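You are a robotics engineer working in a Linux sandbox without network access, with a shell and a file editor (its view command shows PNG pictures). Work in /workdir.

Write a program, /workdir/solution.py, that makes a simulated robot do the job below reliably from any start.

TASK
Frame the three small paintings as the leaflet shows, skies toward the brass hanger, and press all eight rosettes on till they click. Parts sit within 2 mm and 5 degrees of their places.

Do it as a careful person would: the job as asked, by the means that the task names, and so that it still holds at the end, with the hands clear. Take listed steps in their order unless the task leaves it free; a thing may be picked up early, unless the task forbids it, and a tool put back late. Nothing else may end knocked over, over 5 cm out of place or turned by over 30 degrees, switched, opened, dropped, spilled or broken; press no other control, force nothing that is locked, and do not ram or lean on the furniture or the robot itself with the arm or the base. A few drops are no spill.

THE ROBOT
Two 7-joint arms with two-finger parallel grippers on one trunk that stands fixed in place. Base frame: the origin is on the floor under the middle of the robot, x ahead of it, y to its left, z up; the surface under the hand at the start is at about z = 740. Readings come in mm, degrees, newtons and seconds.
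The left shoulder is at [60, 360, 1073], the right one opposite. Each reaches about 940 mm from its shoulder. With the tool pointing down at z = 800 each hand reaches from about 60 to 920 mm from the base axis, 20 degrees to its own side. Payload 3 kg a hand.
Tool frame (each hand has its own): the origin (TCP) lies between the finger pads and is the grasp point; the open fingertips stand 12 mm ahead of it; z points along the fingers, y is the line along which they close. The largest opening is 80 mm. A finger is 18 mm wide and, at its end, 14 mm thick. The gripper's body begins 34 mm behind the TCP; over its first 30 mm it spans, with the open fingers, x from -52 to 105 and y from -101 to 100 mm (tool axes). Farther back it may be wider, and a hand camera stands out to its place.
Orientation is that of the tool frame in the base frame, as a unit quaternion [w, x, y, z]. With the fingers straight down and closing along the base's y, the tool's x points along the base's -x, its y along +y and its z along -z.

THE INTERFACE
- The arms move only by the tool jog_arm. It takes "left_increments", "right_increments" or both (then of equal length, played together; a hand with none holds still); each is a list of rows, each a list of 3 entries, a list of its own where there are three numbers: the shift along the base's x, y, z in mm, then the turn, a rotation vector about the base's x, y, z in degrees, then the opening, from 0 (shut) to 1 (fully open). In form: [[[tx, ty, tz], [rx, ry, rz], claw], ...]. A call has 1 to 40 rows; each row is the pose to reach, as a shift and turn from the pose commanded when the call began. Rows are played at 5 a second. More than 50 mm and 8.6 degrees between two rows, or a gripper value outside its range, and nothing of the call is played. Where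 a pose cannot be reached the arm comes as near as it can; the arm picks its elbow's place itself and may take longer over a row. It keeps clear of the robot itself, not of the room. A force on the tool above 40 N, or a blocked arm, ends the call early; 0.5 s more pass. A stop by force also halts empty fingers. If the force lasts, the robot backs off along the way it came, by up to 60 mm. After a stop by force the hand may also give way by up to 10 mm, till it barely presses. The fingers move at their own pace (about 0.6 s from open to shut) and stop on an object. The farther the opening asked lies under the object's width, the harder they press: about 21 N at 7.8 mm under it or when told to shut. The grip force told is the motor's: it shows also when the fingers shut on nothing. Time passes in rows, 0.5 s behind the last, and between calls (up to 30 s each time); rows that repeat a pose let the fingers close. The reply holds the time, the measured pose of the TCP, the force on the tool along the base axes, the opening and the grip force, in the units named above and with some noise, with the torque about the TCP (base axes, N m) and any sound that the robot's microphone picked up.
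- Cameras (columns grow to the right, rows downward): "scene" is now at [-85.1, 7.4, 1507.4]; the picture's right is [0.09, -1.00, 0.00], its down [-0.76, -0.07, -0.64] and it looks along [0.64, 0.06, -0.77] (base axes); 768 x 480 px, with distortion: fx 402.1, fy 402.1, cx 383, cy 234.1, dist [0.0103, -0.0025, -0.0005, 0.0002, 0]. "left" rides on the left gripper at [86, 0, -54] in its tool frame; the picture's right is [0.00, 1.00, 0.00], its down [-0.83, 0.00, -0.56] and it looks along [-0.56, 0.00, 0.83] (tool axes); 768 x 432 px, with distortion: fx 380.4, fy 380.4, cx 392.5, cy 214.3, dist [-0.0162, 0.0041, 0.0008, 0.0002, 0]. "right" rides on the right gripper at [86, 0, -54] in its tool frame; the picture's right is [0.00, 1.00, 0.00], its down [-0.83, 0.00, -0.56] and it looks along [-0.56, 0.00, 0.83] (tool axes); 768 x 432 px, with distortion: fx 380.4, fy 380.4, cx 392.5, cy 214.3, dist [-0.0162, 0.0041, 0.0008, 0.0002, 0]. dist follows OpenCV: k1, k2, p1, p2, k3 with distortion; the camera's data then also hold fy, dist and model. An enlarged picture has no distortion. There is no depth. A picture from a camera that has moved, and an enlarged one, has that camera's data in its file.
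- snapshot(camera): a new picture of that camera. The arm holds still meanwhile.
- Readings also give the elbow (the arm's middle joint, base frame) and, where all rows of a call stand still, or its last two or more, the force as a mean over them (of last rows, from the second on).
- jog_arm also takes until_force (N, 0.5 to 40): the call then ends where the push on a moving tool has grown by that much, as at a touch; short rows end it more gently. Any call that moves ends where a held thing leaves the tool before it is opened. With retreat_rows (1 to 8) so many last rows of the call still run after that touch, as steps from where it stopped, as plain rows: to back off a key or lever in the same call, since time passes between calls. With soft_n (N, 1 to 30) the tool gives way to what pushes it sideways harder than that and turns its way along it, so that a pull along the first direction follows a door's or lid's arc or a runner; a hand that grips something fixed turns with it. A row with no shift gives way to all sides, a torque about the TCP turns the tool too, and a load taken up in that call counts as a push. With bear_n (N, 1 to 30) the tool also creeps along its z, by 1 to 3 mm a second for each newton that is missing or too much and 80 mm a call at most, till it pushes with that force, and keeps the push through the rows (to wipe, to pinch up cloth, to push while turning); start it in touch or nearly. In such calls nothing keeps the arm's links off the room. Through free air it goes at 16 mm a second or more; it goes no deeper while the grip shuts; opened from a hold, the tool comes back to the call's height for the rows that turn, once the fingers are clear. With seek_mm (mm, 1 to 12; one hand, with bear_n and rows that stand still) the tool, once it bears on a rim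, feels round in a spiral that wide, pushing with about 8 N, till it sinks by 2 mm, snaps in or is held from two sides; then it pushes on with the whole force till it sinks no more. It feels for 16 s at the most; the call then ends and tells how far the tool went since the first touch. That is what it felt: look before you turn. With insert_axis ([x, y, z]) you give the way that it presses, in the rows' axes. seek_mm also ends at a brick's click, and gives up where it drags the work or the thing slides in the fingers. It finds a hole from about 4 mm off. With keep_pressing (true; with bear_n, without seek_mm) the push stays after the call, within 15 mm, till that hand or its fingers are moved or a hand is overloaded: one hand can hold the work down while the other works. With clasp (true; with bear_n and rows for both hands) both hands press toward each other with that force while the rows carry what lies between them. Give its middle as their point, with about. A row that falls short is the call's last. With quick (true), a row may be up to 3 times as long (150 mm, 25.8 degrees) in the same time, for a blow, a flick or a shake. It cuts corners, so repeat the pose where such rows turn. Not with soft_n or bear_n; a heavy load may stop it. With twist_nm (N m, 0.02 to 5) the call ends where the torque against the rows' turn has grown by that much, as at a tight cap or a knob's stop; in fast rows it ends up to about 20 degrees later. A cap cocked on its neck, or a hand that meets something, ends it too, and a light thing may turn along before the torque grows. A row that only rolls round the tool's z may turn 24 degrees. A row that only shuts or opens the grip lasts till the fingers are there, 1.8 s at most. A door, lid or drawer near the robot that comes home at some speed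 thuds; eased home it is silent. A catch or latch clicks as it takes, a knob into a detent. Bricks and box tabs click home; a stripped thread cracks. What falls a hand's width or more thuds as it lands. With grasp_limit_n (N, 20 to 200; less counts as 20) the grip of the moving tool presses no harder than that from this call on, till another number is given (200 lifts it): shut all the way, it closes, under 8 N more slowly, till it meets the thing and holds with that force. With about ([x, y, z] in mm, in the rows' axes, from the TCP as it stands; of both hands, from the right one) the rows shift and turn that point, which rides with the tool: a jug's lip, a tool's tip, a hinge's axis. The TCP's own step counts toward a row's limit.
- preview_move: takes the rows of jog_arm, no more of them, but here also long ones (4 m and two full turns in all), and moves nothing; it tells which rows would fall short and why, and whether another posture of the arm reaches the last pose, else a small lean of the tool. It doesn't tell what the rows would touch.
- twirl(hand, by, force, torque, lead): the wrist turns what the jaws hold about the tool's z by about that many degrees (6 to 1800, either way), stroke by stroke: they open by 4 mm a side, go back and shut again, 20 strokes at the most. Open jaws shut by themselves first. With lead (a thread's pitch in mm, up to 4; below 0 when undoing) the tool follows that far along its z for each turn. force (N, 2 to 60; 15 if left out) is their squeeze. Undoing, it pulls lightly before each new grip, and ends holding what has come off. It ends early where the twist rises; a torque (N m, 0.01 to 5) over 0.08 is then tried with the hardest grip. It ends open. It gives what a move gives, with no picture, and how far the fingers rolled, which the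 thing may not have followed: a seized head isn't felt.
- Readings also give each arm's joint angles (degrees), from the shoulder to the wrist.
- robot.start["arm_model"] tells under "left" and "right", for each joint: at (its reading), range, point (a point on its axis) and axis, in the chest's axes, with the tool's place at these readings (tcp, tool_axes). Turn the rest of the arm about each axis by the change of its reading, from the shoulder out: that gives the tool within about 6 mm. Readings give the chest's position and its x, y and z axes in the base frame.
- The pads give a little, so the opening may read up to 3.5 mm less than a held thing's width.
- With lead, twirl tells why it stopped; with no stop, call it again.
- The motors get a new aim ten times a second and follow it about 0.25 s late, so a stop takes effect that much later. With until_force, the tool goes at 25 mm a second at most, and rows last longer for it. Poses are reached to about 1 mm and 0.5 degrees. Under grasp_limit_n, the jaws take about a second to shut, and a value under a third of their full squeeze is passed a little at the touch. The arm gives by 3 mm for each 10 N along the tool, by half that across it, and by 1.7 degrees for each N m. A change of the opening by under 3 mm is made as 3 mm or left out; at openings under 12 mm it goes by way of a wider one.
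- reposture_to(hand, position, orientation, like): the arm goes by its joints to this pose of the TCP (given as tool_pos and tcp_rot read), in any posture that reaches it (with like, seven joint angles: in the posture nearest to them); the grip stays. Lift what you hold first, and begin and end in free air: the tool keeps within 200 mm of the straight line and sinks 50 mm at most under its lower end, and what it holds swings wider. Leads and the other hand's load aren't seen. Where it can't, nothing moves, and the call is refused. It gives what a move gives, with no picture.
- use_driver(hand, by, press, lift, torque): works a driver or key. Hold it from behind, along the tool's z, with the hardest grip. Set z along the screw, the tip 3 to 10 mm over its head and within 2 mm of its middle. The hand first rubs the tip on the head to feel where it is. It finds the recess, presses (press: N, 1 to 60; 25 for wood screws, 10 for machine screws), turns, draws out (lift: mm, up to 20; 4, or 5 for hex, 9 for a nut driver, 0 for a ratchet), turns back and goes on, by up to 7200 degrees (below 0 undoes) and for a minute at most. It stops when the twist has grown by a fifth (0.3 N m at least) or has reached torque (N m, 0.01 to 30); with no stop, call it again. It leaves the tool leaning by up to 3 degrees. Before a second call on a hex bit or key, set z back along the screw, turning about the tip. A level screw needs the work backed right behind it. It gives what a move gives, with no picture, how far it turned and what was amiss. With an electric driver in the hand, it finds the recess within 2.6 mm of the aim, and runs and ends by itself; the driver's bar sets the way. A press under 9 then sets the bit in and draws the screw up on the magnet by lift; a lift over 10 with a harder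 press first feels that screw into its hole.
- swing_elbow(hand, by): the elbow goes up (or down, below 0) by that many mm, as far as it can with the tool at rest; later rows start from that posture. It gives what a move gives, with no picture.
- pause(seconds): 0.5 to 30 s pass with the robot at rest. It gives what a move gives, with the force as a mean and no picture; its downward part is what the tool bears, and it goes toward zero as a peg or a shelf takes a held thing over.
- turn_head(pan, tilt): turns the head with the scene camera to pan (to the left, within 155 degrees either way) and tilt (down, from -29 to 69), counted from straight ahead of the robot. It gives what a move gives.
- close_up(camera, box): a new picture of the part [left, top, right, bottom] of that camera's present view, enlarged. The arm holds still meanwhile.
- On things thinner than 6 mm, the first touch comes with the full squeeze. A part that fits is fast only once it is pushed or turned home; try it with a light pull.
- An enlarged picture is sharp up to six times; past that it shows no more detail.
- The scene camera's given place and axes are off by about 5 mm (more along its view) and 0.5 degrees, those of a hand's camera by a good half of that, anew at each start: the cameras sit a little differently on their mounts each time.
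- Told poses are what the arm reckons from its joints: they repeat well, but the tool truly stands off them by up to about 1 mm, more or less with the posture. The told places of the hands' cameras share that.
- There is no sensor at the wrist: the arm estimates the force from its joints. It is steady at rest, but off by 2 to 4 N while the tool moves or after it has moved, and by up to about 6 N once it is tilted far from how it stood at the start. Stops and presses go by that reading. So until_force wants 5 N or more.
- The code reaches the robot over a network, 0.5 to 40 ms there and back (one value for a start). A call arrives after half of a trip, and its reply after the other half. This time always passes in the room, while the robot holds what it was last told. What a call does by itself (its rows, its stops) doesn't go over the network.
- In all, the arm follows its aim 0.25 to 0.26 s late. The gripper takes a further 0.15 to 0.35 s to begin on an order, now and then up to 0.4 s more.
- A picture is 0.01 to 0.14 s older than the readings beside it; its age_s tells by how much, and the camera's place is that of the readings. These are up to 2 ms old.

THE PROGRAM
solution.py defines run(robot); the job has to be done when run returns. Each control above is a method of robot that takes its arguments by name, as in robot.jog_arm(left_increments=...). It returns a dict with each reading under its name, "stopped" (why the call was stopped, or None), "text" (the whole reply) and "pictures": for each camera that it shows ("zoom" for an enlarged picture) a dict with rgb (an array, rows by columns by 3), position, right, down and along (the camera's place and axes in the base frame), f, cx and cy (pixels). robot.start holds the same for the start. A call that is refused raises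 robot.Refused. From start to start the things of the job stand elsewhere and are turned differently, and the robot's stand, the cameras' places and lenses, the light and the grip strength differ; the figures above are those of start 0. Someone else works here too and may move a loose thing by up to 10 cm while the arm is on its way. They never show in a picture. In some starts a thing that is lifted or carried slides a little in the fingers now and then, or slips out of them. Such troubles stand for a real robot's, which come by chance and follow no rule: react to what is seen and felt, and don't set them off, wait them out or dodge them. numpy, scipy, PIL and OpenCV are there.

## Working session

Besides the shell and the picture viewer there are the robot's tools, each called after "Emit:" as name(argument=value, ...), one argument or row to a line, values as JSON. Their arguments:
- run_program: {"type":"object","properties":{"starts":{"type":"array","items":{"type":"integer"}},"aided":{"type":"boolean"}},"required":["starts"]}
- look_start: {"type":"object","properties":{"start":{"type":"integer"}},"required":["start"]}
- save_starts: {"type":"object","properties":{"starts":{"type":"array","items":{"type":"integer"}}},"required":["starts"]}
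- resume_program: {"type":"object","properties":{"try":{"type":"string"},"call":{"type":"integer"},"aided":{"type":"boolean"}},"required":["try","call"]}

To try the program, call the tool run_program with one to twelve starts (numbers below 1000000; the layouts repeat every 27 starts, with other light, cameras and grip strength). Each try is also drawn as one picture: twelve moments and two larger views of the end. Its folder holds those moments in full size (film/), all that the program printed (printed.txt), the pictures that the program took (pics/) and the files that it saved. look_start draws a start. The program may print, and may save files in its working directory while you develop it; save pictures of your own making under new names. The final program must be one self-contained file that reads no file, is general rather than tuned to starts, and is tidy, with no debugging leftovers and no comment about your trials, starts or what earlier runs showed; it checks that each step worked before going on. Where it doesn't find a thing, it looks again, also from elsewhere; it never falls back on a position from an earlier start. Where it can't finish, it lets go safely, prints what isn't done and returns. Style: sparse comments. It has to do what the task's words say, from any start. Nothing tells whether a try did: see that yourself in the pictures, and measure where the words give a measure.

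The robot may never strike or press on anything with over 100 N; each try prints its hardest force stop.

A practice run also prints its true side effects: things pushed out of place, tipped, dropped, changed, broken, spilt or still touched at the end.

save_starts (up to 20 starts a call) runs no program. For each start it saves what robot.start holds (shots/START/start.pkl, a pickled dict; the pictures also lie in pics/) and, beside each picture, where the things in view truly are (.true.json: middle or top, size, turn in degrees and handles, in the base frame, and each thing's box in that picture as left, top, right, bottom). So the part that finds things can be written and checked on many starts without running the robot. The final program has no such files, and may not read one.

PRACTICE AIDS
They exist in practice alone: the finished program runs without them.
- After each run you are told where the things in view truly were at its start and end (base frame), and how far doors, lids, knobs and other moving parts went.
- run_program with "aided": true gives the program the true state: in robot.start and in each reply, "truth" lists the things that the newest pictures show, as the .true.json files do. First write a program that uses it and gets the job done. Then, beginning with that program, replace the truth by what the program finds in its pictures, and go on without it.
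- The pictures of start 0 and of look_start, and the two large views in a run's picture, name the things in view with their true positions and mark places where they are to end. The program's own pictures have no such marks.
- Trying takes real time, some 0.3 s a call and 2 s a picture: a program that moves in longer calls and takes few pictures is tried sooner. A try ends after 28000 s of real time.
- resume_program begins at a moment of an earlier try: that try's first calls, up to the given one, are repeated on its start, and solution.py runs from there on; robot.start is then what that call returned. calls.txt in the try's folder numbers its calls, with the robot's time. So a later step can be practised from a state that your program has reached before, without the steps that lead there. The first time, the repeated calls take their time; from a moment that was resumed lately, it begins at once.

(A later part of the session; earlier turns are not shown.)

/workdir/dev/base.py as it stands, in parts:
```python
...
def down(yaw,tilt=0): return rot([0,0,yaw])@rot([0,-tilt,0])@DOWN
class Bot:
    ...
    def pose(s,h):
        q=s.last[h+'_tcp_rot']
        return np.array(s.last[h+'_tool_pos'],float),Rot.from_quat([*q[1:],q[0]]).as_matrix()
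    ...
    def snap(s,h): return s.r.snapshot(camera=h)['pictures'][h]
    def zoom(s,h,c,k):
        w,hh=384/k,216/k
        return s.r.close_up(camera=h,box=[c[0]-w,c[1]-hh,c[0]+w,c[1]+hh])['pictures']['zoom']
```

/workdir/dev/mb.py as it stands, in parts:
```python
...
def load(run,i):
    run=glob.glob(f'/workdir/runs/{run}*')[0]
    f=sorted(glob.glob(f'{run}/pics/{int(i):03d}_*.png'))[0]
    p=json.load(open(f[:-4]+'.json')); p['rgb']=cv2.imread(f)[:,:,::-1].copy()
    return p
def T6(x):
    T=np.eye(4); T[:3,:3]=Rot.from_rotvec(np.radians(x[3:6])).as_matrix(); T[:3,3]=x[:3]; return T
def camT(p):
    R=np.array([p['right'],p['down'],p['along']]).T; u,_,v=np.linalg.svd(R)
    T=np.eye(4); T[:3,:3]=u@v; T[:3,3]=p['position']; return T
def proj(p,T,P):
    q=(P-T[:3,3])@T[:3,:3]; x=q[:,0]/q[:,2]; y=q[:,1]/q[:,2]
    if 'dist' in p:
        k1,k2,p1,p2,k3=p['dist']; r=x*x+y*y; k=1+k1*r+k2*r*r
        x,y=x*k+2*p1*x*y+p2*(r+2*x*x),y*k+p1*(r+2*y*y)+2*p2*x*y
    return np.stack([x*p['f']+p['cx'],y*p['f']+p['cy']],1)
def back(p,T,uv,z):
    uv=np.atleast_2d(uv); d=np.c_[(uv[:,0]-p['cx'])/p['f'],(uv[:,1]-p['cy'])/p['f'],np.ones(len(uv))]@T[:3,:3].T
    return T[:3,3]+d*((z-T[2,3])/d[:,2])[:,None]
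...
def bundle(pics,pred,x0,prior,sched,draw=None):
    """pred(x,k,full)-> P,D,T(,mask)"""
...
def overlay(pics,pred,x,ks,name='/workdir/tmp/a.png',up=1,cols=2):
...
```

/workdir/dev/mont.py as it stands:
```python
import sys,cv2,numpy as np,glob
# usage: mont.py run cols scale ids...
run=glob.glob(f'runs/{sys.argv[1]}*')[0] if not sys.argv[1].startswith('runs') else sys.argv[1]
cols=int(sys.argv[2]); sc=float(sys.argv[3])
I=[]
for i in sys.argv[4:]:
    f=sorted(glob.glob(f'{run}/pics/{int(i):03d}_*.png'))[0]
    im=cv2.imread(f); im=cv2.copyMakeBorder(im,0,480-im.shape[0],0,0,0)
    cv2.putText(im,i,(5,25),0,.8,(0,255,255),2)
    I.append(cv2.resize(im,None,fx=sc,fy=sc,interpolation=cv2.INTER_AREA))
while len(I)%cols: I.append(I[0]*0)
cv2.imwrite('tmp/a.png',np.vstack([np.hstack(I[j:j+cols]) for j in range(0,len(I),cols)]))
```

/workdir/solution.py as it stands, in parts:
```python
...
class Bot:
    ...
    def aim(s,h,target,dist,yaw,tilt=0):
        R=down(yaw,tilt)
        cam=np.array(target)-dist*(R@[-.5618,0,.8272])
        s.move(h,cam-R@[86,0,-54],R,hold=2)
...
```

View /workdir/tmp/a.png

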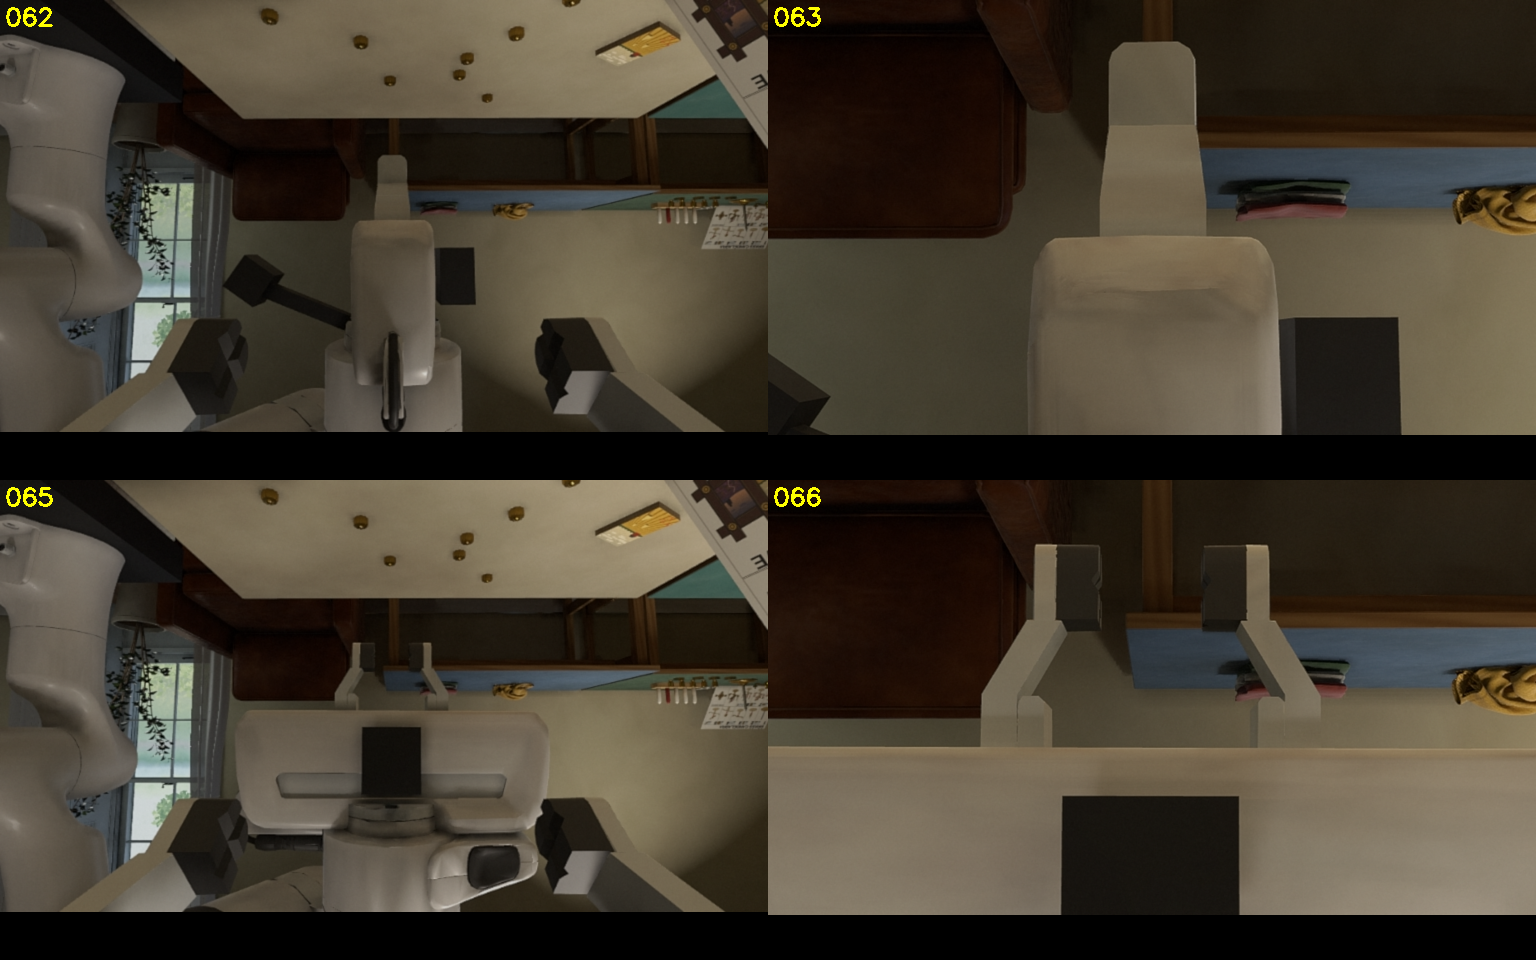

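```bash
cd /workdir; cat dev/base.py > dev/base2.py; cat >> dev/base2.py <<'E'
class Bot(Bot):
    def __init__(s,robot):
        super().__init__(robot); s.cmd={h:s.pose(h) for h in s.claw}
        s.claw={h:min(1,s.last[h+'_gripper_width']/80) for h in s.claw}
    def move(s,h,p,R=None,claw=None,step=40,hold=0,**kw):
        p0,R0=s.cmd[h]
        if claw is not None: s.claw[h]=claw
        if R is None: R=R0
        p=np.array(p0 if p is None else p,float); d=p-p0
        w=np.degrees(Rot.from_matrix(R@R0.T).as_rotvec())
        n=int(max(1,np.ceil(np.linalg.norm(d)/step),np.ceil(np.linalg.norm(w)/8)))
        rows=[[(d*i/n).tolist(),(w*i/n).tolist(),s.claw[h]] for i in list(range(1,n+1))+[n]*hold]
        s.last=s.r.jog_arm(**{h+'_increments':rows},**kw)
        p1,R1=s.pose(h); s.cmd[h]=(p,R)
        if s.last['stopped'] or 'bear_n' in kw or np.linalg.norm(p1-p)>2: s.cmd[h]=(np.r_[p[:2],p1[2]] if np.linalg.norm((p1-p)[:2])<2 else p1,R)
        keys=('left_','right_','chest','head','time','left joints','right joints')
        if kw or claw==0: print(h,'to',np.round(p,1),'err',np.round(p1-p,1),'F',s.last[h+'_force'],'w',s.last[h+'_gripper_width'],[l[:150] for l in s.last['text'].split('\n') if not l.startswith(keys)])
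        return s.last
def turn(b,h,p,y0,y1,claw=None):
    p0=b.pose(h)[0]; n=int(np.ceil(abs(y1-y0)/120)) or 1
    for i in range(1,n+1): b.move(h,p0+(np.array(p)-p0)*i/n,down(y0+(y1-y0)*i/n),claw,hold=1)
def tr(b,c,name=''):
    t=min([t for t in b.last['truth'] if name in t['name']],key=lambda t:np.linalg.norm(np.array(t['centre'][:2])-c[:2])); print('   truth',t['centre'],t['yaw'],t['tilt'],t['foot_top_z'])
E
cat dev/base2.py > solution.py; cat >> solution.py <<'E'
def run(robot):
    b=Bot(robot); h='left'
    b.move(h,[609.7,31.7,800],down(-90),0,hold=3)
    b.move(h,[609.7,31.7,775],step=3,until_force=8); b.snap(h); tr(b,[610,32])
    b.move(h,[609.7,31.7,774],step=2,until_force=15); b.snap(h); tr(b,[610,32])
    b.move(h,[609.7,31.7,830])
    b.move(h,[600,318,830],down(-86),45/80); b.move(h,[600,318,758]); b.move(h,None,None,0,hold=4); b.move(h,[600,318,815])
    b.move(h,[709.7,31.7,815],down(-90)); b.move(h,[709.7,31.7,798],step=5); b.snap(h); tr(b,[710,32])
    b.move(h,[709.7,31.7,762],step=3,until_force=8); b.snap(h); tr(b,[710,32])
    b.move(h,[709.7,31.7,760],step=2,until_force=15); b.snap(h); tr(b,[710,32])
    b.move(h,None,None,34/80,hold=3); b.move(h,[709.7,31.7,830]); b.snap(h); tr(b,[710,32])
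    b.move(h,[741,214,830],down(-1),40/80); b.move(h,[741,214,758]); b.move(h,None,None,0,hold=4); b.move(h,[741,214,815])
    b.move(h,[659.7,-5.8,815],down(0)); b.move(h,[659.7,-5.8,798],step=5); b.snap(h); tr(b,[660,-6],'short')
    b.move(h,[659.7,-5.8,762],step=3,until_force=8); b.snap(h); tr(b,[660,-6],'short')
    b.move(h,[659.7,-5.8,760],step=2,until_force=15); b.snap(h); tr(b,[660,-6],'short')
    b.move(h,None,None,34/80,hold=3); b.move(h,[659.7,-5.8,830]); b.snap(h); tr(b,[660,-6],'short')
    b.move(h,[500,400,950]); h='right'
    for k,(src,dst) in enumerate((([519,-287],[609.7,-5.8]),([723,-267],[709.7,-5.8]))):
        b.move(h,src+[800],down(0),36/80); b.snap(h); b.move(h,src+[754.5]); b.zoom(h,[392,355],3); b.move(h,None,None,0,hold=4); b.move(h,src+[805]); b.zoom(h,[392,355],4)
        b.move(h,dst+[805]); b.move(h,dst+[796],step=3); b.snap(h); b.zoom(h,[392,330],2.2); tr(b,dst,'rosette')
        b.move(h,dst+[775],step=2,until_force=6); b.snap(h); tr(b,dst,'rosette')
        if k==0:
            for i in range(3): b.move(h,dst+[770],step=1,until_force=10); b.snap(h); tr(b,dst,'rosette')
        b.move(h,None,None,32/80,hold=3); b.move(h,dst+[810]); b.snap(h); b.zoom(h,[392,270],3); tr(b,dst,'rosette')
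        b.move(h,None,None,0,hold=3)
        for f in (8,10,10): b.move(h,dst+[785],step=2,until_force=f); b.snap(h); tr(b,dst,'rosette')
        b.move(h,dst+[810]); b.move(h,None,None,.5,hold=3); b.zoom(h,[392,270],3)
E
tail -3 runs/005_start0/calls.txt
```

```text
83 54.0 s jog_arm
84 55.0 s jog_arm
85 55.0 s snapshot
```

Emit:
resume_program(
  try="runs/005_start0",
  call=85,
  aided=true,
)

```text
start 0: the program ran to its end; ended at 155 s after 95 calls; force stops 0; side effects: none; picture: runs/007_start0/film.png
truly, at the start (base frame, mm): small hill painting middle [400.0, -10.0, 744.0], turned 111.0 degrees; small field painting middle [898.0, -295.0, 744.0], turned 149.0 degrees; small moor painting middle [529.0, -134.0, 744.0], turned -52.0 degrees; long frame rail middle [434.0, 275.0, 749.0], turned 95.0 degrees; long frame rail middle [600.0, 318.0, 749.0], turned -86.0 degrees; short frame rail middle [741.0, 214.0, 749.0], turned -1.0 degrees; short frame rail middle [749.0, 274.0, 749.0], turned 10.0 degrees; short frame rail middle [941.0, 262.0, 749.0], turned -4.0 degrees; short frame rail middle [720.0, 406.0, 749.0], turned 88.0 degrees; brass rosette middle [723.0, -267.0, 747.0], turned 98.0 degrees; brass rosette middle [414.0, -230.0, 747.0], turned -108.0 degrees; brass rosette middle [671.0, -331.0, 747.0], turned -93.0 degrees; brass rosette middle [558.0, -403.0, 747.0], turned -114.0 degrees; brass rosette middle [762.0, -197.0, 747.0], turned -132.0 degrees; brass rosette middle [669.0, -382.0, 747.0], turned -174.0 degrees; brass rosette middle [519.0, -287.0, 747.0], turned 67.0 degrees
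truly, at the end (base frame, mm): small hill painting middle [660.0, 104.0, 750.0], turned -90.0 degrees; small field painting middle [898.0, -295.0, 744.0], turned 149.0 degrees; small moor painting middle [529.0, -134.0, 744.0], turned -52.0 degrees; long frame rail middle [610.0, 29.0, 768.0], turned 90.0 degrees; long frame rail middle [599.0, 279.0, 757.0], turned -78.0 degrees; short frame rail middle [659.0, -8.0, 763.0], turned 0.0 degrees; short frame rail middle [749.0, 274.0, 749.0], turned 10.0 degrees; short frame rail middle [941.0, 262.0, 749.0], turned -4.0 degrees; short frame rail middle [720.0, 406.0, 749.0], turned 88.0 degrees; brass rosette middle [712.0, -2.0, 779.0], turned 100.0 degrees; brass rosette middle [414.0, -230.0, 747.0], turned -108.0 degrees; brass rosette middle [558.0, -403.0, 747.0], turned -114.0 degrees; brass rosette middle [762.0, -197.0, 747.0], turned -132.0 degrees; brass rosette middle [613.0, -1.0, 782.0], turned 72.0 degrees; frame back board middle [674.0, 30.0, 757.0], turned -90.0 degrees; leaflet middle [963.0, 13.0, 873.0], turned -90.0 degrees
ed; the commanded pose now lies on the row's line, as far along as t"]
   truth [612.0, -5.0, 782.0] 68.0 1 [775.0, 789.0]
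   truth [613.0, -2.0, 782.0] 71.0 6 [774.0, 790.0]
right to [609.7  -5.8 810. ] err [ 0.4  0.3 -0.3] F [0.0, -0.3, -1.4] w 0.0 []
right to [609.7  -5.8 785. ] err [ 0.4  0.7 16. ] F [-0.5, -1.6, 0.6] w 0.0 ["stopped in row 8 (right hand): the force on the tool changed by as much as was asked; the commanded pose now lies on the row's line, as far along as t"]
   truth [613.0, -2.0, 782.0] 71.0 5 [774.0, 789.0]
right to [609.7  -5.8 785. ] err [ 0.5  0.6 15.9] F [0.0, -0.9, -0.9] w 0.0 ["stopped in row 4 (right hand): the force on the tool changed by as much as was asked; the commanded pose now lies on the row's line, as far along as t"]
   truth [613.0, -2.0, 781.0] 71.0 5 [773.0, 789.0]
right to [609.7  -5.8 785. ] err [ 0.7  0.6 15.8] F [-0.2, 0.4, 0.7] w 0.0 ["stopped in row 4 (right hand): the force on the tool changed by as much as was asked; the commanded pose now lies on the row's line, as far along as t"]
   truth [613.0, -2.0, 781.0] 71.0 5 [773.0, 789.0]
right to [ 723.  -267.   754.5] err [ 0.7 -0.1 -0.4] F [-0.2, 0.6, 0.6] w 19.5 []
   truth [709.0, -6.0, 788.0] 98.0 0 [782.0, 795.0]
right to [709.7  -5.8 775. ] err [ 0.8  0.8 13. ] F [0.3, 1.4, 1.9] w 19.5 ["stopped in row 7 (right hand): the force on the tool changed by as much as was asked; the commanded pose now lies on the row's line, as far along as t"]
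   truth [710.0, -6.0, 781.0] 99.0 1 [774.0, 788.0]
   truth [710.0, -3.0, 779.0] 99.0 20 [769.0, 790.0]
right to [709.7  -5.8 810. ] err [0.5 0.3 0.3] F [-0.1, 0.3, -1.6] w 0.0 []
right to [709.7  -5.8 785. ] err [ 1.9  1.1 14. ] F [0.8, -0.9, -0.7] w 0.0 ["stopped in row 10 (right hand): the force on the tool changed by as much as was asked; the commanded pose now lies on the row's line, as far along as "]
   truth [711.0, -3.0, 779.0] 100.0 25 [767.0, 791.0]
right to [709.7  -5.8 785. ] err [ 1.   0.8 13.5] F [-1.1, 0.5, 0.4] w 0.0 ["stopped in row 6 (right hand): the force on the tool changed by as much as was asked; the commanded pose now lies on the row's line, as far along as t"]
   truth [711.0, -2.0, 779.0] 100.0 27 [767.0, 791.0]
right to [709.7  -5.8 785. ] err [ 1.1  0.5 13.2] F [0.0, -0.3, 0.2] w 0.0 ["stopped in row 6 (right hand): the force on the tool changed by as much as was asked; the commanded pose now lies on the row's line, as far along as t"]
   truth [712.0, -2.0, 779.0] 100.0 29 [766.0, 791.0]
```

```bash
cd /workdir; d=$(ls -d runs/* | tail -1); echo $d; cut -c1-260 $d/printed.txt | sed 's/the force on the tool changed by as much as was asked.*"/FORCE"/' | head -45; ls $d/pics/*.png | xargs -n1 basename | tr '\n' ' '
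```

```text
runs/007_start0
left to [609.7  31.7 800. ] err [ 0.3 -0.1 -0.8] F [0.2, 0.1, 0.9] w 0.0 []
left to [609.7  31.7 775. ] err [ 0.5 -0.5  9.2] F [-0.4, -0.3, 1.0] w 0.0 ["stopped in row 8 (left hand): FORCE"]
   truth [610.0, 31.0, 762.0] 90.0 2 [748.0, 776.0]
left to [609.7  31.7 774. ] err [ 0.8 -0.3 10.2] F [-0.6, 0.8, 0.3] w 0.0 ["stopped in row 6 (left hand): FORCE"]
   truth [610.0, 31.0, 762.0] 90.0 2 [748.0, 776.0]
left to [600. 318. 758.] err [ 0.3 -0.2 -0.8] F [-0.2, -1.3, 0.3] w 23.5 []
   truth [660.0, 104.0, 750.0] -90.0 0 [746.0, 755.0]
left to [709.7  31.7 762. ] err [0.1 0.2 0. ] F [-1.6, -0.2, 1.7] w 0.0 []
   truth [660.0, 104.0, 750.0] -90.0 0 [746.0, 755.0]
left to [709.7  31.7 760. ] err [0.1 0.1 1.5] F [0.3, -0.1, 3.6] w 0.0 []
   truth [660.0, 104.0, 750.0] -90.0 0 [746.0, 755.0]
   truth [660.0, 104.0, 750.0] -90.0 0 [746.0, 755.0]
left to [741. 214. 758.] err [-0.1  0.  -0.2] F [-0.7, 0.2, 0.3] w 23.5 []
   truth [660.0, -5.0, 789.0] 2.0 0 [780.0, 798.0]
left to [659.7  -5.8 762. ] err [ 0.8 -0.1 22. ] F [0.4, 0.2, 0.6] w 23.5 ["stopped in row 8 (left hand): FORCE"]
   truth [660.0, -6.0, 775.0] 2.0 2 [764.0, 787.0]
left to [659.7  -5.8 760. ] err [ 0.6 -0.1 23.6] F [0.3, -0.6, 0.5] w 23.5 ["stopped in row 6 (left hand): FORCE"]
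   truth [660.0, -6.0, 775.0] 2.0 1 [764.0, 786.0]
   truth [659.0, -8.0, 769.0] 0.0 13 [755.0, 783.0]
right to [ 519.  -287.   754.5] err [-1.1 -1.2  0.5] F [0.5, 0.0, 1.1] w 18.3 []
   truth [612.0, -6.0, 787.0] 68.0 0 [780.0, 794.0]
right to [609.7  -5.8 775. ] err [ 0.9  0.3 16.6] F [1.3, 0.0, 1.4] w 18.3 ["stopped in row 5 (right hand): FORCE"]
   truth [612.0, -6.0, 783.0] 68.0 0 [776.0, 790.0]
right to [609.7  -5.8 770. ] err [ 0.9  0.4 21.1] F [1.1, 0.4, 0.7] w 18.3 ["stopped in row 7 (right hand): FORCE"]
   truth [612.0, -6.0, 783.0] 68.0 1 [776.0, 789.0]
right to [609.7  -5.8 770. ] err [ 1.   0.7 20.8] F [0.0, -0.2, 0.7] w 18.3 ["stopped in row 7 (right hand): FORCE"]
   truth [612.0, -6.0, 782.0] 68.0 1 [775.0, 789.0]
right to [609.7  -5.8 770. ] err [ 1.   0.7 20.6] F [1.2, 1.0, 1.4] w 18.3 ["stopped in row 7 (right hand): FORCE"]
   truth [612.0, -5.0, 782.0] 68.0 1 [775.0, 789.0]
   truth [613.0, -2.0, 782.0] 71.0 6 [774.0, 790.0]
right to [609.7  -5.8 810. ] err [ 0.4  0.3 -0.3] F [0.0, -0.3, -1.4] w 0.0 []
right to [609.7  -5.8 785. ] err [ 0.4  0.7 16. ] F [-0.5, -1.6, 0.6] w 0.0 ["stopped in row 8 (right hand): FORCE"]
   truth [613.0, -2.0, 782.0] 71.0 5 [774.0, 789.0]
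right to [609.7  -5.8 785. ] err [ 0.5  0.6 15.9] F [0.0, -0.9, -0.9] w 0.0 ["stopped in row 4 (right hand): FORCE"]
   truth [613.0, -2.0, 781.0] 71.0 5 [773.0, 789.0]
right to [609.7  -5.8 785. ] err [ 0.7  0.6 15.8] F [-0.2, 0.4, 0.7] w 0.0 ["stopped in row 4 (right hand): FORCE"]
   truth [613.0, -2.0, 781.0] 71.0 5 [773.0, 789.0]
right to [ 723.  -267.   754.5] err [ 0.7 -0.1 -0.4] F [-0.2, 0.6, 0.6] w 19.5 []
   truth [709.0, -6.0, 788.0] 98.0 0 [782.0, 795.0]
right to [709.7  -5.8 775. ] err [ 0.8  0.8 13. ] F [0.3, 1.4, 1.9] w 19.5 ["stopped in row 7 (right hand): FORCE"]
   truth [710.0, -6.0, 781.0] 99.0 1 [774.0, 788.0]
   truth [710.0, -3.0, 779.0] 99.0 20 [769.0, 790.0]
right to [709.7  -5.8 810. ] err [0.5 0.3 0.3] F [-0.1, 0.3, -1.6] w 0.0 []
right to [709.7  -5.8 785. ] err [ 1.9  1.1 14. ] F [0.8, -0.9, -0.7] w 0.0 ["stopped in row 10 (right hand): FORCE"]
   truth [711.0, -3.0, 779.0] 100.0 25 [767.0, 791.0]
095_left.png 098_left.png 101_left.png 111_left.png 113_left.png 115_left.png 119_left.png 127_left.png 130_left.png 132_left.png 135_left.png 139_right.png 141_zoom.png 145_zoom.png 148_right.png 149_zoom.png 151_right.png 154_right.png 156_right.png 158_right.png 162_right.png 163_zoom.png 166_right.png 168_right.png 171_right.png 174_zoom.png 176_right.png 178_zoom.png 182_zoom.png 185_right.png 186_zoom.png 188_right.png 192_right.png 193_zoom.png 196_right.png 198_right.png 201_right.png 204_zoom.png 
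```

```bash
cd /workdir; python3 dev/mont.py 007 2 1 119 127 145 182 185 186
```

```text
(no output)
```

View /workdir/tmp/a.png

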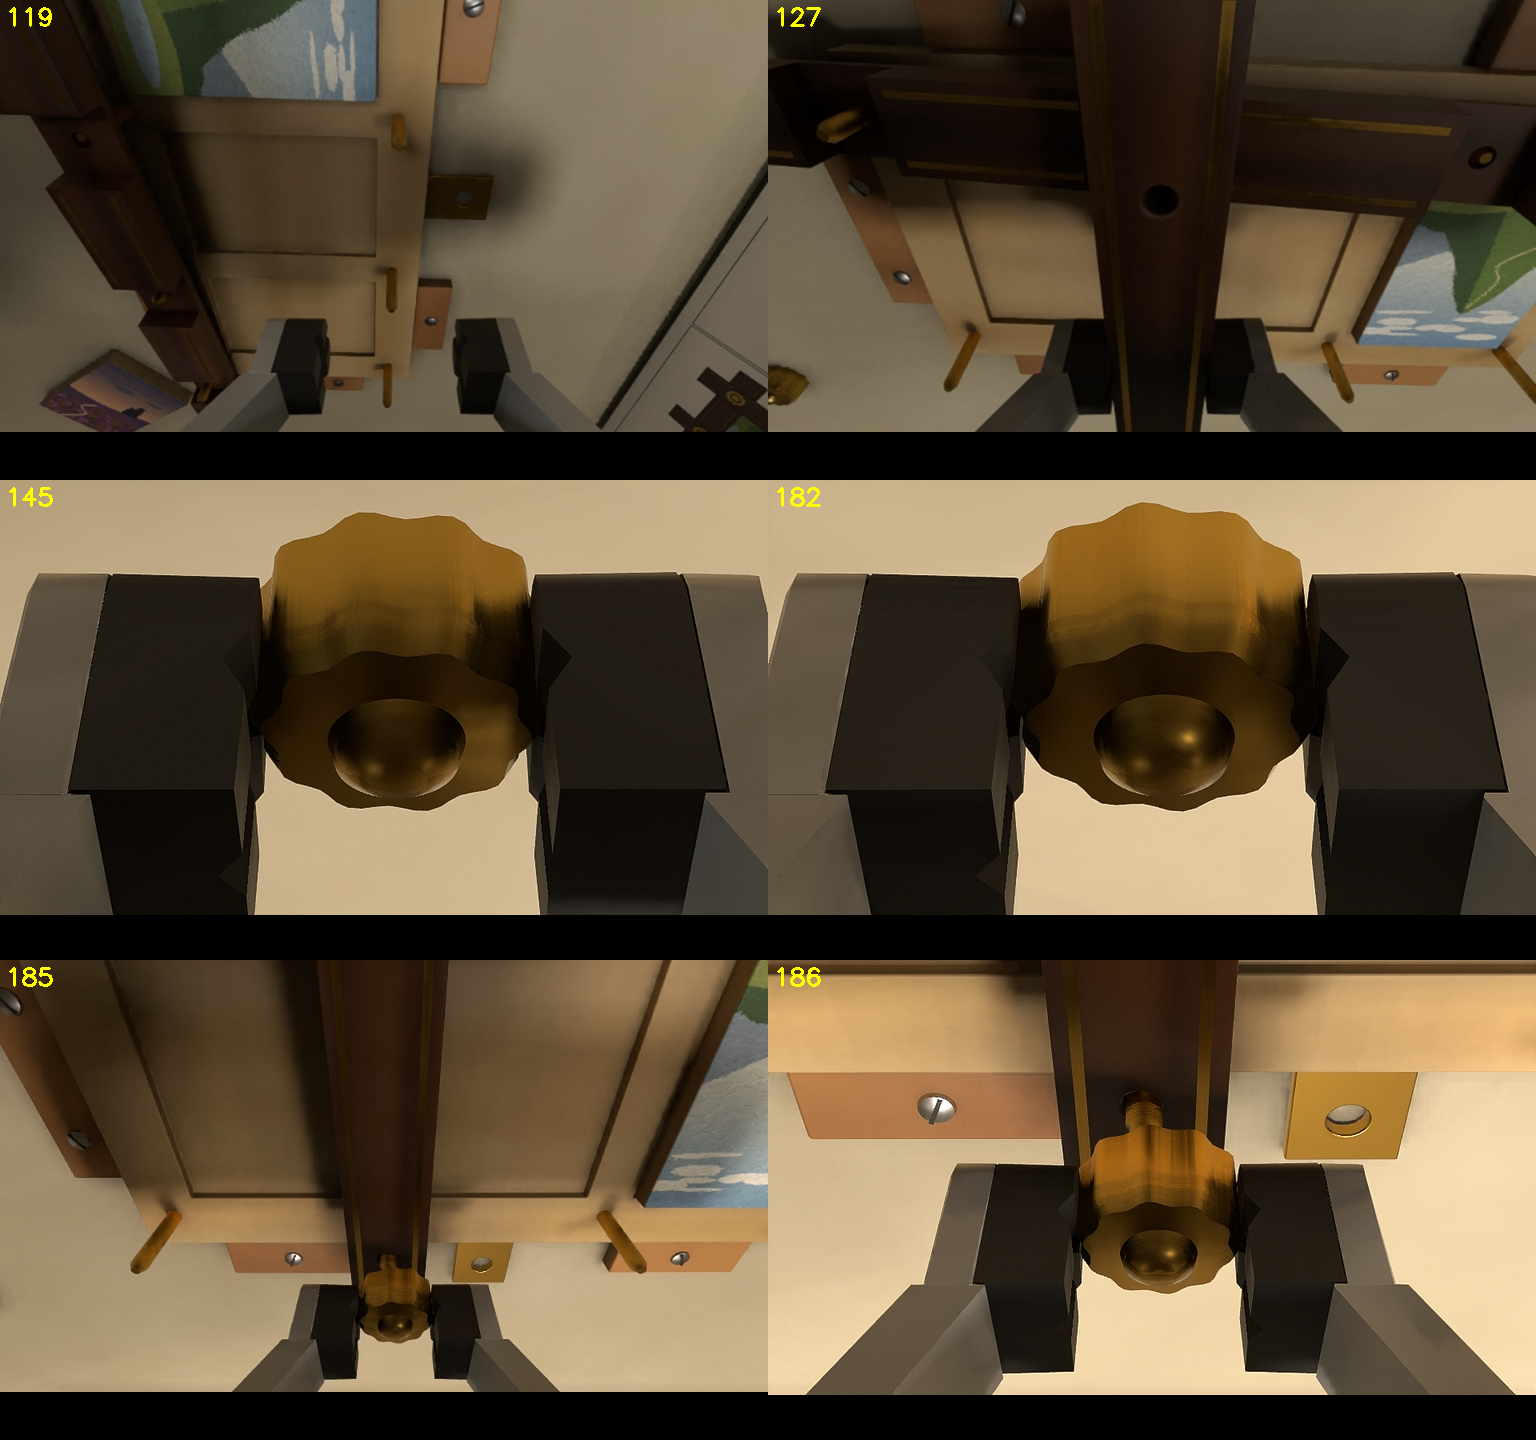

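```bash
cd /workdir/dev; cat > t5.py <<'E'
from mb import *
pics=[load('004',22),load('004',34),load('007',145),load('007',182)]
names='r0 a0 rs h0 r1 a1 h1 r2 h2'.split()
d0=[9.5,.47,9.55,7.5,8.5,.4,10,4.2,10.1]
E=T6([-0.04,0.44,-2.09,0.07,-0.18,0.24])
def ring(r,a,z,n=80):
    t=np.arange(n)*2*np.pi/n; q=r+a*np.cos(10*t); dq=-10*a*np.sin(10*t)
    return np.c_[q*np.cos(t),q*np.sin(t),np.full(n,z)],np.c_[dq*np.cos(t)-q*np.sin(t),dq*np.sin(t)+q*np.cos(t),0*t]/10
def pred(x,k,full):
    globals().update(dict(zip(names,x))); p=pics[k]
    e=x[len(names):].reshape(-1,6)
    T=np.linalg.inv(T6(np.r_[e[k,:3],0,0,0])@T6(np.r_[0,0,0,e[k,3:5],0])@T6([0,0,0,0,0,e[k,5]]))@camT(p)@E
    R=[ring(r0,a0,0),ring(rs,a0,h0),ring(r1,a1,h1),ring(r2,0,h2,40)]
    P=np.vstack([r[0] for r in R]);D=np.vstack([r[1] for r in R])
    face=(P[:,:2]@T[:2,3])/np.linalg.norm(P[:,:2],axis=1)/np.linalg.norm(T[:2,3])
    m=np.r_[(face[:80]>.4)&(k>0),np.full(80,k==0),np.ones(80,bool),(face[240:]>0)|(k==0)]
    if k==1:
        t=np.arange(80)*2*np.pi/80
        i=np.where(np.abs(face[:80])<.1)[0]; i=[j for j in (0,8,16,24,32,40,48,56,64,72) if abs(face[j])<.15]
        for j in i:
            f=np.linspace(.1,.9,8)[:,None]; P=np.vstack([P,R[0][0][j]*(1-f)+R[1][0][j]*f,R[1][0][j]*(1-f)+R[2][0][j]*f]); D=np.vstack([D,np.tile([0,0,1.],(8,1)),np.tile((R[2][0][j]-R[1][0][j])/3,(8,1))]); m=np.r_[m,np.ones(16,bool)]
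    return P,D,T,m
poses=[[414.1,-228.7,740.6,0,0,-90],[413.6,-228.7,740.2,0,0,-90],[519,-287,790.5,0,0,0],[723,-267,790.5,0,0,0]]
for k in (2,3):
    p=pics[k]; poses[k][:3]=back(p,camT(p)@E,[[397,247] if k==2 else [396,244]],800.6)[0]-[0,0,10]
    poses[k][5]=[0,0,13,-2][k]
x0=np.r_[d0,np.ravel(poses)]
prior=np.r_[[1]*len(d0),[1,1,.3,.2,.2,5]*2,[2,2,1,1,1,15]*2]
x=bundle(pics,pred,x0,prior,[10,8,5,4,3,2,1.5])
print(dict(zip(names,np.round(x,2).tolist()))); print(np.round(x[len(names):].reshape(-1,6),2))
overlay(pics,pred,x,[0,1,2,3],up=1,cols=4)
a=cv2.imread('../tmp/a.png'); a=np.hstack([a[20:330,768*i+240:768*i+560] for i in range(4)]); cv2.imwrite('../tmp/a.png',a)
E
python3 t5.py | tail -6
cat > t6.py <<'E'
from mb import *
p=load('003',3); T=camT(p)
uv=np.array([[120,22],[678,46],[624,452],[114,420],[131,66],[660,89],[612,443],[124,411],[128,247],[636,272]],float)
def pts(x):
    X,Y,yaw,lean,w,h,m,b,t,mid=x
    L=[[w/2,h],[-w/2,h],[-w/2,0],[w/2,0],[w/2-m,t],[m-w/2,t],[m-w/2,b],[w/2-m,b],[w/2-m,mid],[m-w/2,mid]]
    P=np.array([[v*np.sin(np.radians(lean)),u,v*np.cos(np.radians(lean))] for u,v in L])
    M=T6([X,Y,742,0,0,yaw]); return P@M[:3,:3].T+M[:3,3]
o=least_squares(lambda x:(proj(p,T,pts(x))-uv).ravel(),[900,13,0,20,420,290,10,10,260,130]); print(np.round(o.x,1),np.round(o.fun,1)); print(np.round(pts(o.x)))
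q=load('004',8); print(back(q,camT(q)@T6([-0.04,0.44,-2.09,0.07,-0.18,0.24]),[[300,379],[500,377]],742))
E
python3 t6.py
cd ..; cat dev/base2.py > solution.py; cat >> solution.py <<'E'
def run(robot):
    b=Bot(robot)
    import json
    T={}
    def note(r):
        for t in r['truth']: T[(t['name'],tuple(t['centre']))]=t
    b.move('left',[350,650,1000],down(0)); b.move('right',[350,-650,1000],down(0))
    print(b.last['text'])
    r=robot.snapshot(camera='scene'); note(r); p=r['pictures']['scene']
    for y0,y1 in ((60,760),(-600,100)):
        P=np.array([[x,y,750] for x in (290,1030) for y in (y0,y1)])-p['position']
        u=P@p['right']/(P@p['along'])*p['f']+p['cx']; v=P@p['down']/(P@p['along'])*p['f']+p['cy']
        box=[max(0,u.min()),max(0,v.min()),min(767,u.max()),min(479,v.max())]
        r=robot.close_up(camera='scene',box=[float(x) for x in box]); note(r); print(box,r['text'])
    for h,s in (('left',-1),('right',1)):
        for yaw,tilt in ((80*s,0),(0,-25),(-50*s,0)):
            b.aim(h,[665,40,750],250,yaw,tilt); note(robot.snapshot(camera=h))
        b.move(h,[350,-650*s,1000],down(0))
    print(b.last['text'])
    json.dump(list(T.values()),open('truth.json','w'))
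E
```

```text
sig 1.5 cost 33 620
{'r0': 9.87, 'a0': 0.45, 'rs': 9.87, 'h0': 8.24, 'r1': 8.56, 'a1': 0.39, 'h1': 10.1, 'r2': 4.54, 'h2': 10.59}
[[ 4.1393e+02 -2.2860e+02  7.4032e+02 -9.0000e-02 -4.0000e-02 -8.9950e+01]
 [ 4.1408e+02 -2.2847e+02  7.4069e+02  5.0000e-02 -7.0000e-02 -8.9880e+01]
 [ 5.1892e+02 -2.8670e+02  7.9131e+02 -1.6000e-01  2.6000e-01  1.3820e+01]
 [ 7.2277e+02 -2.6553e+02  7.9206e+02  0.0000e+00  1.1000e-01  8.1900e+00]]
[ 8.773e+02  3.000e+00 -1.000e-01  3.050e+01  4.267e+02  3.052e+02
  9.400e+00  7.300e+00  2.747e+02  1.407e+02] [-0.  -0.2  0.2  0.3 -0.6 -0.4 -0.4  0.3  0.1 -0.6 -0.2  0.6  1.1 -1.
  0.7  1.2 -0.3 -1.2 -0.5  1.1]
[[1033.  216. 1005.]
 [1032. -211. 1005.]
 [ 877. -210.  742.]
 [ 878.  216.  742.]
 [1017.  207.  979.]
 [1016. -201.  979.]
 [ 881. -201.  748.]
 [ 881.  207.  748.]
 [ 949.  207.  863.]
 [ 948. -201.  863.]]
[[872.68293568 -76.76815457 742.        ]
 [871.60794694 128.51069141 742.        ]]
```

View /workdir/tmp/a.png

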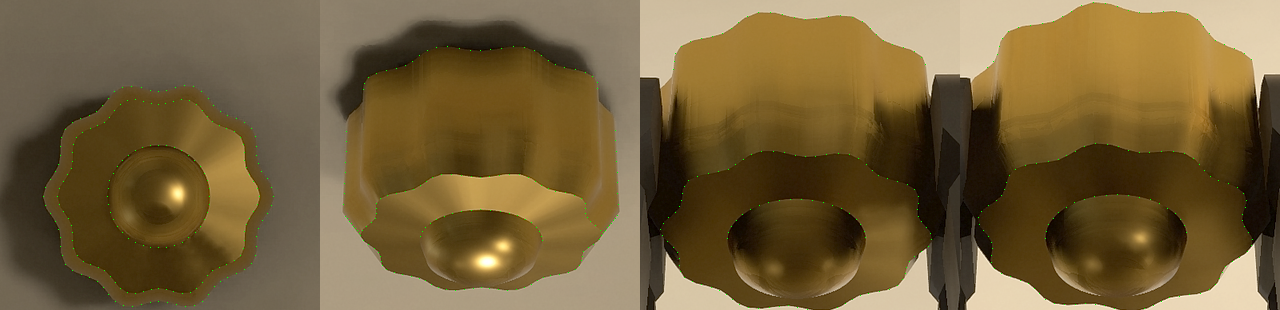

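Emit:
run_program(
  starts=[0,1,2,3,4,5,6,7,8,9,10,11],
  aided=true,
)

```text
start 0: the program ran to its end; ended at 35 s after 19 calls; force stops 0; side effects: none; picture: runs/008_start0/film.png
truly, at the start (base frame, mm): small hill painting middle [400.0, -10.0, 744.0], turned 111.0 degrees; small field painting middle [898.0, -295.0, 744.0], turned 149.0 degrees; small moor painting middle [529.0, -134.0, 744.0], turned -52.0 degrees; long frame rail middle [434.0, 275.0, 749.0], turned 95.0 degrees; long frame rail middle [600.0, 318.0, 749.0], turned -86.0 degrees; short frame rail middle [741.0, 214.0, 749.0], turned -1.0 degrees; short frame rail middle [749.0, 274.0, 749.0], turned 10.0 degrees; short frame rail middle [941.0, 262.0, 749.0], turned -4.0 degrees; short frame rail middle [720.0, 406.0, 749.0], turned 88.0 degrees; brass rosette middle [723.0, -267.0, 747.0], turned 98.0 degrees; brass rosette middle [414.0, -230.0, 747.0], turned -108.0 degrees; brass rosette middle [671.0, -331.0, 747.0], turned -93.0 degrees; brass rosette middle [558.0, -403.0, 747.0], turned -114.0 degrees; brass rosette middle [762.0, -197.0, 747.0], turned -132.0 degrees; brass rosette middle [669.0, -382.0, 747.0], turned -174.0 degrees; brass rosette middle [519.0, -287.0, 747.0], turned 67.0 degrees
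truly, at the end (base frame, mm): small hill painting middle [400.0, -10.0, 744.0], turned 111.0 degrees; small field painting middle [898.0, -295.0, 744.0], turned 149.0 degrees; small moor painting middle [529.0, -134.0, 744.0], turned -52.0 degrees; long frame rail middle [434.0, 275.0, 749.0], turned 95.0 degrees; long frame rail middle [600.0, 318.0, 749.0], turned -86.0 degrees; short frame rail middle [741.0, 214.0, 749.0], turned -1.0 degrees; short frame rail middle [749.0, 274.0, 749.0], turned 10.0 degrees; short frame rail middle [941.0, 262.0, 749.0], turned -4.0 degrees; short frame rail middle [720.0, 406.0, 749.0], turned 88.0 degrees; brass rosette middle [723.0, -267.0, 747.0], turned 98.0 degrees; brass rosette middle [414.0, -230.0, 747.0], turned -108.0 degrees; brass rosette middle [671.0, -331.0, 747.0], turned -93.0 degrees; brass rosette middle [558.0, -403.0, 747.0], turned -114.0 degrees; brass rosette middle [762.0, -197.0, 747.0], turned -132.0 degrees; brass rosette middle [669.0, -382.0, 747.0], turned -174.0 degrees; brass rosette middle [519.0, -287.0, 747.0], turned 67.0 degrees
time: 5.9
left_tool_pos: [350.3, 649.6, 999.7]
left_tcp_rot: [0.0, 0.0, 1.0, 0.0]
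left_force: [-1.1, 0.2, 0.8]
left_moment: [0.03, -0.05, -0.1]
left_gripper_width: 80.0
left_finger_force: 0.0
left_joint angles: [-16.9, -20.5, -28.2, 149.4, -12.6, 49.6, -35.3]
left_elbow: [8.1, 385.0, 1394.0]
right_tool_pos: [348.8, -650.6, 1000.2]
right_tcp_rot: [0.0, -0.001, 1.0, 0.002]
right_force: [-1.4, 0.2, 0.2]
right_moment: [-0.03, -0.01, 0.04]
right_gripper_width: 80.0
right_finger_force: 0.1
right_joint angles: [-16.4, -20.7, -29.0, 149.3, -12.7, 49.8, -35.6]
right_elbow: [5.9, -386.2, 1394.0]
right joints allow a turn about the tool's z of: [160.0, -210.0]
chest position: [0.2, 0.1, 1072.9]
chest axes: [[1.0, -0.0001, 0.0], [0.0001, 1.0, -0.0001], [0.0, 0.0001, 1.0]]
head pan, tilt: [5.4, 50.1]
[np.float64(51.516660607312474), np.float64(108.17092157399314), np.float64(399.34190512473253), np.float64(329.8231068594762)] 2.17 times; it has an f, cx and cy of its own
[np.float64(355.36995669349324), np.float64(119.05682642236336), np.float64(711.4135188914029), np.float64(359.138075455582)] 2.00 times; it has an f, cx and cy of its own
time: 35.3
left_tool_pos: [350.2, 649.7, 1000.0]
left_tcp_rot: [0.001, 0.001, 1.0, 0.002]
left_force: [0.5, 0.7, 0.4]
left_moment: [-0.05, 0.14, -0.2]
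left_gripper_width: 80.0
left_finger_force: 0.1
left_joint angles: [13.0, -32.9, -57.2, 148.0, -33.5, 56.1, -19.5]
left_elbow: [-54.9, 458.0, 1362.9]
right_tool_pos: [350.5, -649.2, 999.6]
right_tcp_rot: [0.026, -0.093, 0.995, -0.021]
right_force: [2.0, -0.7, 0.5]
right_moment: [0.03, 0.34, -0.03]
right_gripper_width: 80.0
right_finger_force: 0.0
right_joint angles: [7.5, -32.1, -53.2, 150.7, -32.6, 50.6, -31.4]
right_elbow: [-57.0, -442.1, 1367.0]
right joints allow a turn about the tool's z of: [170.0, -200.0]
chest position: [0.2, -0.1, 1072.9]
chest axes: [[1.0, 0.0, 0.0], [0.0, 1.0, 0.0], [0.0, 0.0, 1.0]]
head pan, tilt: [5.4, 50.1]

start 1: the program ran to its end; ended at 37 s after 19 calls; force stops 0; side effects: none; picture: runs/008_start1/film.png
truly, at the start (base frame, mm): small hill painting middle [868.0, -358.0, 744.0], turned 98.0 degrees; small field painting middle [499.0, -421.0, 744.0], turned 152.0 degrees; small moor painting middle [477.0, -274.0, 744.0], turned 24.0 degrees; long frame rail middle [458.0, 284.0, 749.0], turned -2.0 degrees; long frame rail middle [455.0, 98.0, 749.0], turned -62.0 degrees; short frame rail middle [697.0, 150.0, 749.0], turned 4.0 degrees; short frame rail middle [786.0, 238.0, 749.0], turned 15.0 degrees; short frame rail middle [821.0, 356.0, 749.0], turned 7.0 degrees; short frame rail middle [527.0, 411.0, 749.0], turned 92.0 degrees; brass rosette middle [565.0, -134.0, 747.0], turned 168.0 degrees; brass rosette middle [562.0, -262.0, 747.0], turned 157.0 degrees; brass rosette middle [678.0, -198.0, 747.0], turned 128.0 degrees; brass rosette middle [759.0, -417.0, 747.0], turned -11.0 degrees; brass rosette middle [727.0, -246.0, 747.0], turned -122.0 degrees; brass rosette middle [588.0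, -361.0, 747.0], turned 59.0 degrees; brass rosette middle [786.0, -283.0, 747.0], turned 80.0 degrees
truly, at the end (base frame, mm): small hill painting middle [868.0, -358.0, 744.0], turned 98.0 degrees; small field painting middle [499.0, -421.0, 744.0], turned 152.0 degrees; small moor painting middle [477.0, -274.0, 744.0], turned 24.0 degrees; long frame rail middle [458.0, 284.0, 749.0], turned -2.0 degrees; long frame rail middle [455.0, 98.0, 749.0], turned -62.0 degrees; short frame rail middle [697.0, 150.0, 749.0], turned 4.0 degrees; short frame rail middle [786.0, 238.0, 749.0], turned 15.0 degrees; short frame rail middle [821.0, 356.0, 749.0], turned 7.0 degrees; short frame rail middle [527.0, 411.0, 749.0], turned 92.0 degrees; brass rosette middle [565.0, -134.0, 747.0], turned 168.0 degrees; brass rosette middle [562.0, -262.0, 747.0], turned 157.0 degrees; brass rosette middle [678.0, -198.0, 747.0], turned 128.0 degrees; brass rosette middle [759.0, -417.0, 747.0], turned -11.0 degrees; brass rosette middle [727.0, -246.0, 747.0], turned -122.0 degrees; brass rosette middle [588.0, -361.0, 747.0], turned 59.0 degrees; brass rosette middle [786.0, -283.0, 747.0], turned 80.0 degrees
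time: 6.8
left_tool_pos: [349.7, 649.9, 999.9]
left_tcp_rot: [0.0, 0.0, 1.0, 0.0]
left_force: [-0.4, -0.6, 0.5]
left_moment: [0.1, 0.05, -0.07]
left_gripper_width: 79.9
left_finger_force: 0.1
left_joint angles: [-17.2, -20.5, -27.9, 149.4, -12.4, 49.6, -35.5]
left_elbow: [7.8, 383.9, 1395.0]
right_tool_pos: [350.7, -649.6, 1000.1]
right_tcp_rot: [0.0, 0.0, 1.0, 0.0]
right_force: [-2.2, 2.6, 1.8]
right_moment: [-0.12, 0.02, 0.16]
right_gripper_width: 79.9
right_finger_force: 0.0
right_joint angles: [-18.0, -20.3, -27.1, 149.3, -12.0, 49.5, -35.8]
right_elbow: [10.1, -383.2, 1394.7]
right joints allow a turn about the tool's z of: [160.0, -210.0]
chest position: [-0.2, -0.1, 1073.0]
chest axes: [[1.0, 0.0, 0.0], [0.0, 1.0, 0.0], [0.0, 0.0, 1.0]]
head pan, tilt: [-2.1, 49.3]
[np.float64(70.37654526202869), np.float64(147.99859233000902), np.float64(357.2688215718279), np.float64(327.82169772206186)] 2.67 times; it has an f, cx and cy of its own
[np.float64(336.9352229391845), np.float64(144.55047899661122), np.float64(608.6164976827768), np.float64(318.78905517702225)] 2.76 times; it has an f, cx and cy of its own
time: 36.5
left_tool_pos: [349.7, 649.7, 999.7]
left_tcp_rot: [-0.002, 0.0, 1.0, 0.003]
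left_force: [-0.6, 1.1, 0.4]
left_moment: [-0.18, 0.02, 0.09]
left_gripper_width: 79.9
left_finger_force: 0.0
left_joint angles: [13.0, -32.9, -57.2, 147.9, -33.7, 56.4, -19.2]
left_elbow: [-55.1, 458.1, 1362.0]
right_tool_pos: [350.6, -649.8, 1000.7]
right_tcp_rot: [0.026, -0.094, 0.995, -0.019]
right_force: [-2.3, 2.0, 0.1]
right_moment: [-0.11, 0.11, 0.0]
right_gripper_width: 79.9
right_finger_force: 0.1
right_joint angles: [8.6, -32.8, -54.2, 150.3, -33.4, 51.4, -30.9]
right_elbow: [-58.9, -445.8, 1365.0]
right joints allow a turn about the tool's z of: [170.0, -200.0]
chest position: [-0.2, -0.1, 1073.0]
chest axes: [[1.0, 0.0, 0.0], [0.0, 1.0, 0.0], [0.0, 0.0, 1.0]]
head pan, tilt: [-2.1, 49.3]

start 2: the program ran to its end; ended at 38 s after 19 calls; force stops 0; side effects: none; picture: runs/008_start2/film.png
truly, at the start (base frame, mm): small hill painting middle [877.0, -354.0, 744.0], turned -84.0 degrees; small field painting middle [495.0, -392.0, 744.0], turned -40.0 degrees; small moor painting middle [447.0, -125.0, 744.0], turned 126.0 degrees; long frame rail middle [496.0, 350.0, 749.0], turned -172.0 degrees; long frame rail middle [494.0, 114.0, 749.0], turned -104.0 degrees; short frame rail middle [663.0, 187.0, 749.0], turned -1.0 degrees; short frame rail middle [726.0, 235.0, 749.0], turned 3.0 degrees; short frame rail middle [749.0, 380.0, 749.0], turned -77.0 degrees; short frame rail middle [864.0, 437.0, 749.0], turned 134.0 degrees; brass rosette middle [334.0, -170.0, 747.0], turned -95.0 degrees; brass rosette middle [670.0, -201.0, 747.0], turned -151.0 degrees; brass rosette middle [816.0, -29.0, 747.0], turned -156.0 degrees; brass rosette middle [640.0, -442.0, 747.0], turned 105.0 degrees; brass rosette middle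 [624.0, -184.0, 747.0], turned -125.0 degrees; brass rosette middle [796.0, -481.0, 747.0], turned 133.0 degrees; brass rosette middle [588.0, -225.0, 747.0], turned 1.0 degrees
truly, at the end (base frame, mm): small hill painting middle [877.0, -354.0, 744.0], turned -84.0 degrees; small field painting middle [495.0, -392.0, 744.0], turned -40.0 degrees; small moor painting middle [447.0, -125.0, 744.0], turned 126.0 degrees; long frame rail middle [496.0, 350.0, 749.0], turned -172.0 degrees; long frame rail middle [494.0, 114.0, 749.0], turned -104.0 degrees; short frame rail middle [663.0, 187.0, 749.0], turned -1.0 degrees; short frame rail middle [726.0, 235.0, 749.0], turned 3.0 degrees; short frame rail middle [749.0, 380.0, 749.0], turned -77.0 degrees; short frame rail middle [864.0, 437.0, 749.0], turned 134.0 degrees; brass rosette middle [334.0, -170.0, 747.0], turned -95.0 degrees; brass rosette middle [670.0, -201.0, 747.0], turned -151.0 degrees; brass rosette middle [816.0, -29.0, 747.0], turned -156.0 degrees; brass rosette middle [640.0, -442.0, 747.0], turned 105.0 degrees; brass rosette middle [624.0, -184.0, 747.0], turned -125.0 degrees; brass rosette middle [796.0, -481.0, 747.0], turned 133.0 degrees; brass rosette middle [588.0, -225.0, 747.0], turned 1.0 degrees
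time: 7.2
left_tool_pos: [350.5, 649.1, 1000.1]
left_tcp_rot: [0.0, -0.001, 1.0, 0.0]
left_force: [-0.4, 0.4, 2.3]
left_moment: [-0.02, -0.14, 0.06]
left_gripper_width: 80.1
left_finger_force: 0.1
left_joint angles: [-6.7, -22.9, -38.3, 149.1, -18.2, 50.8, -30.9]
left_elbow: [-9.0, 403.0, 1389.0]
right_tool_pos: [350.7, -649.4, 1000.2]
right_tcp_rot: [0.0, 0.001, 1.0, -0.001]
right_force: [-1.1, 0.2, -0.7]
right_moment: [0.08, -0.03, 0.01]
right_gripper_width: 80.1
right_finger_force: 0.0
right_joint angles: [-18.3, -20.3, -26.7, 149.4, -11.9, 49.5, -35.7]
right_elbow: [10.0, -381.9, 1395.0]
right joints allow a turn about the tool's z of: [170.0, -210.0]
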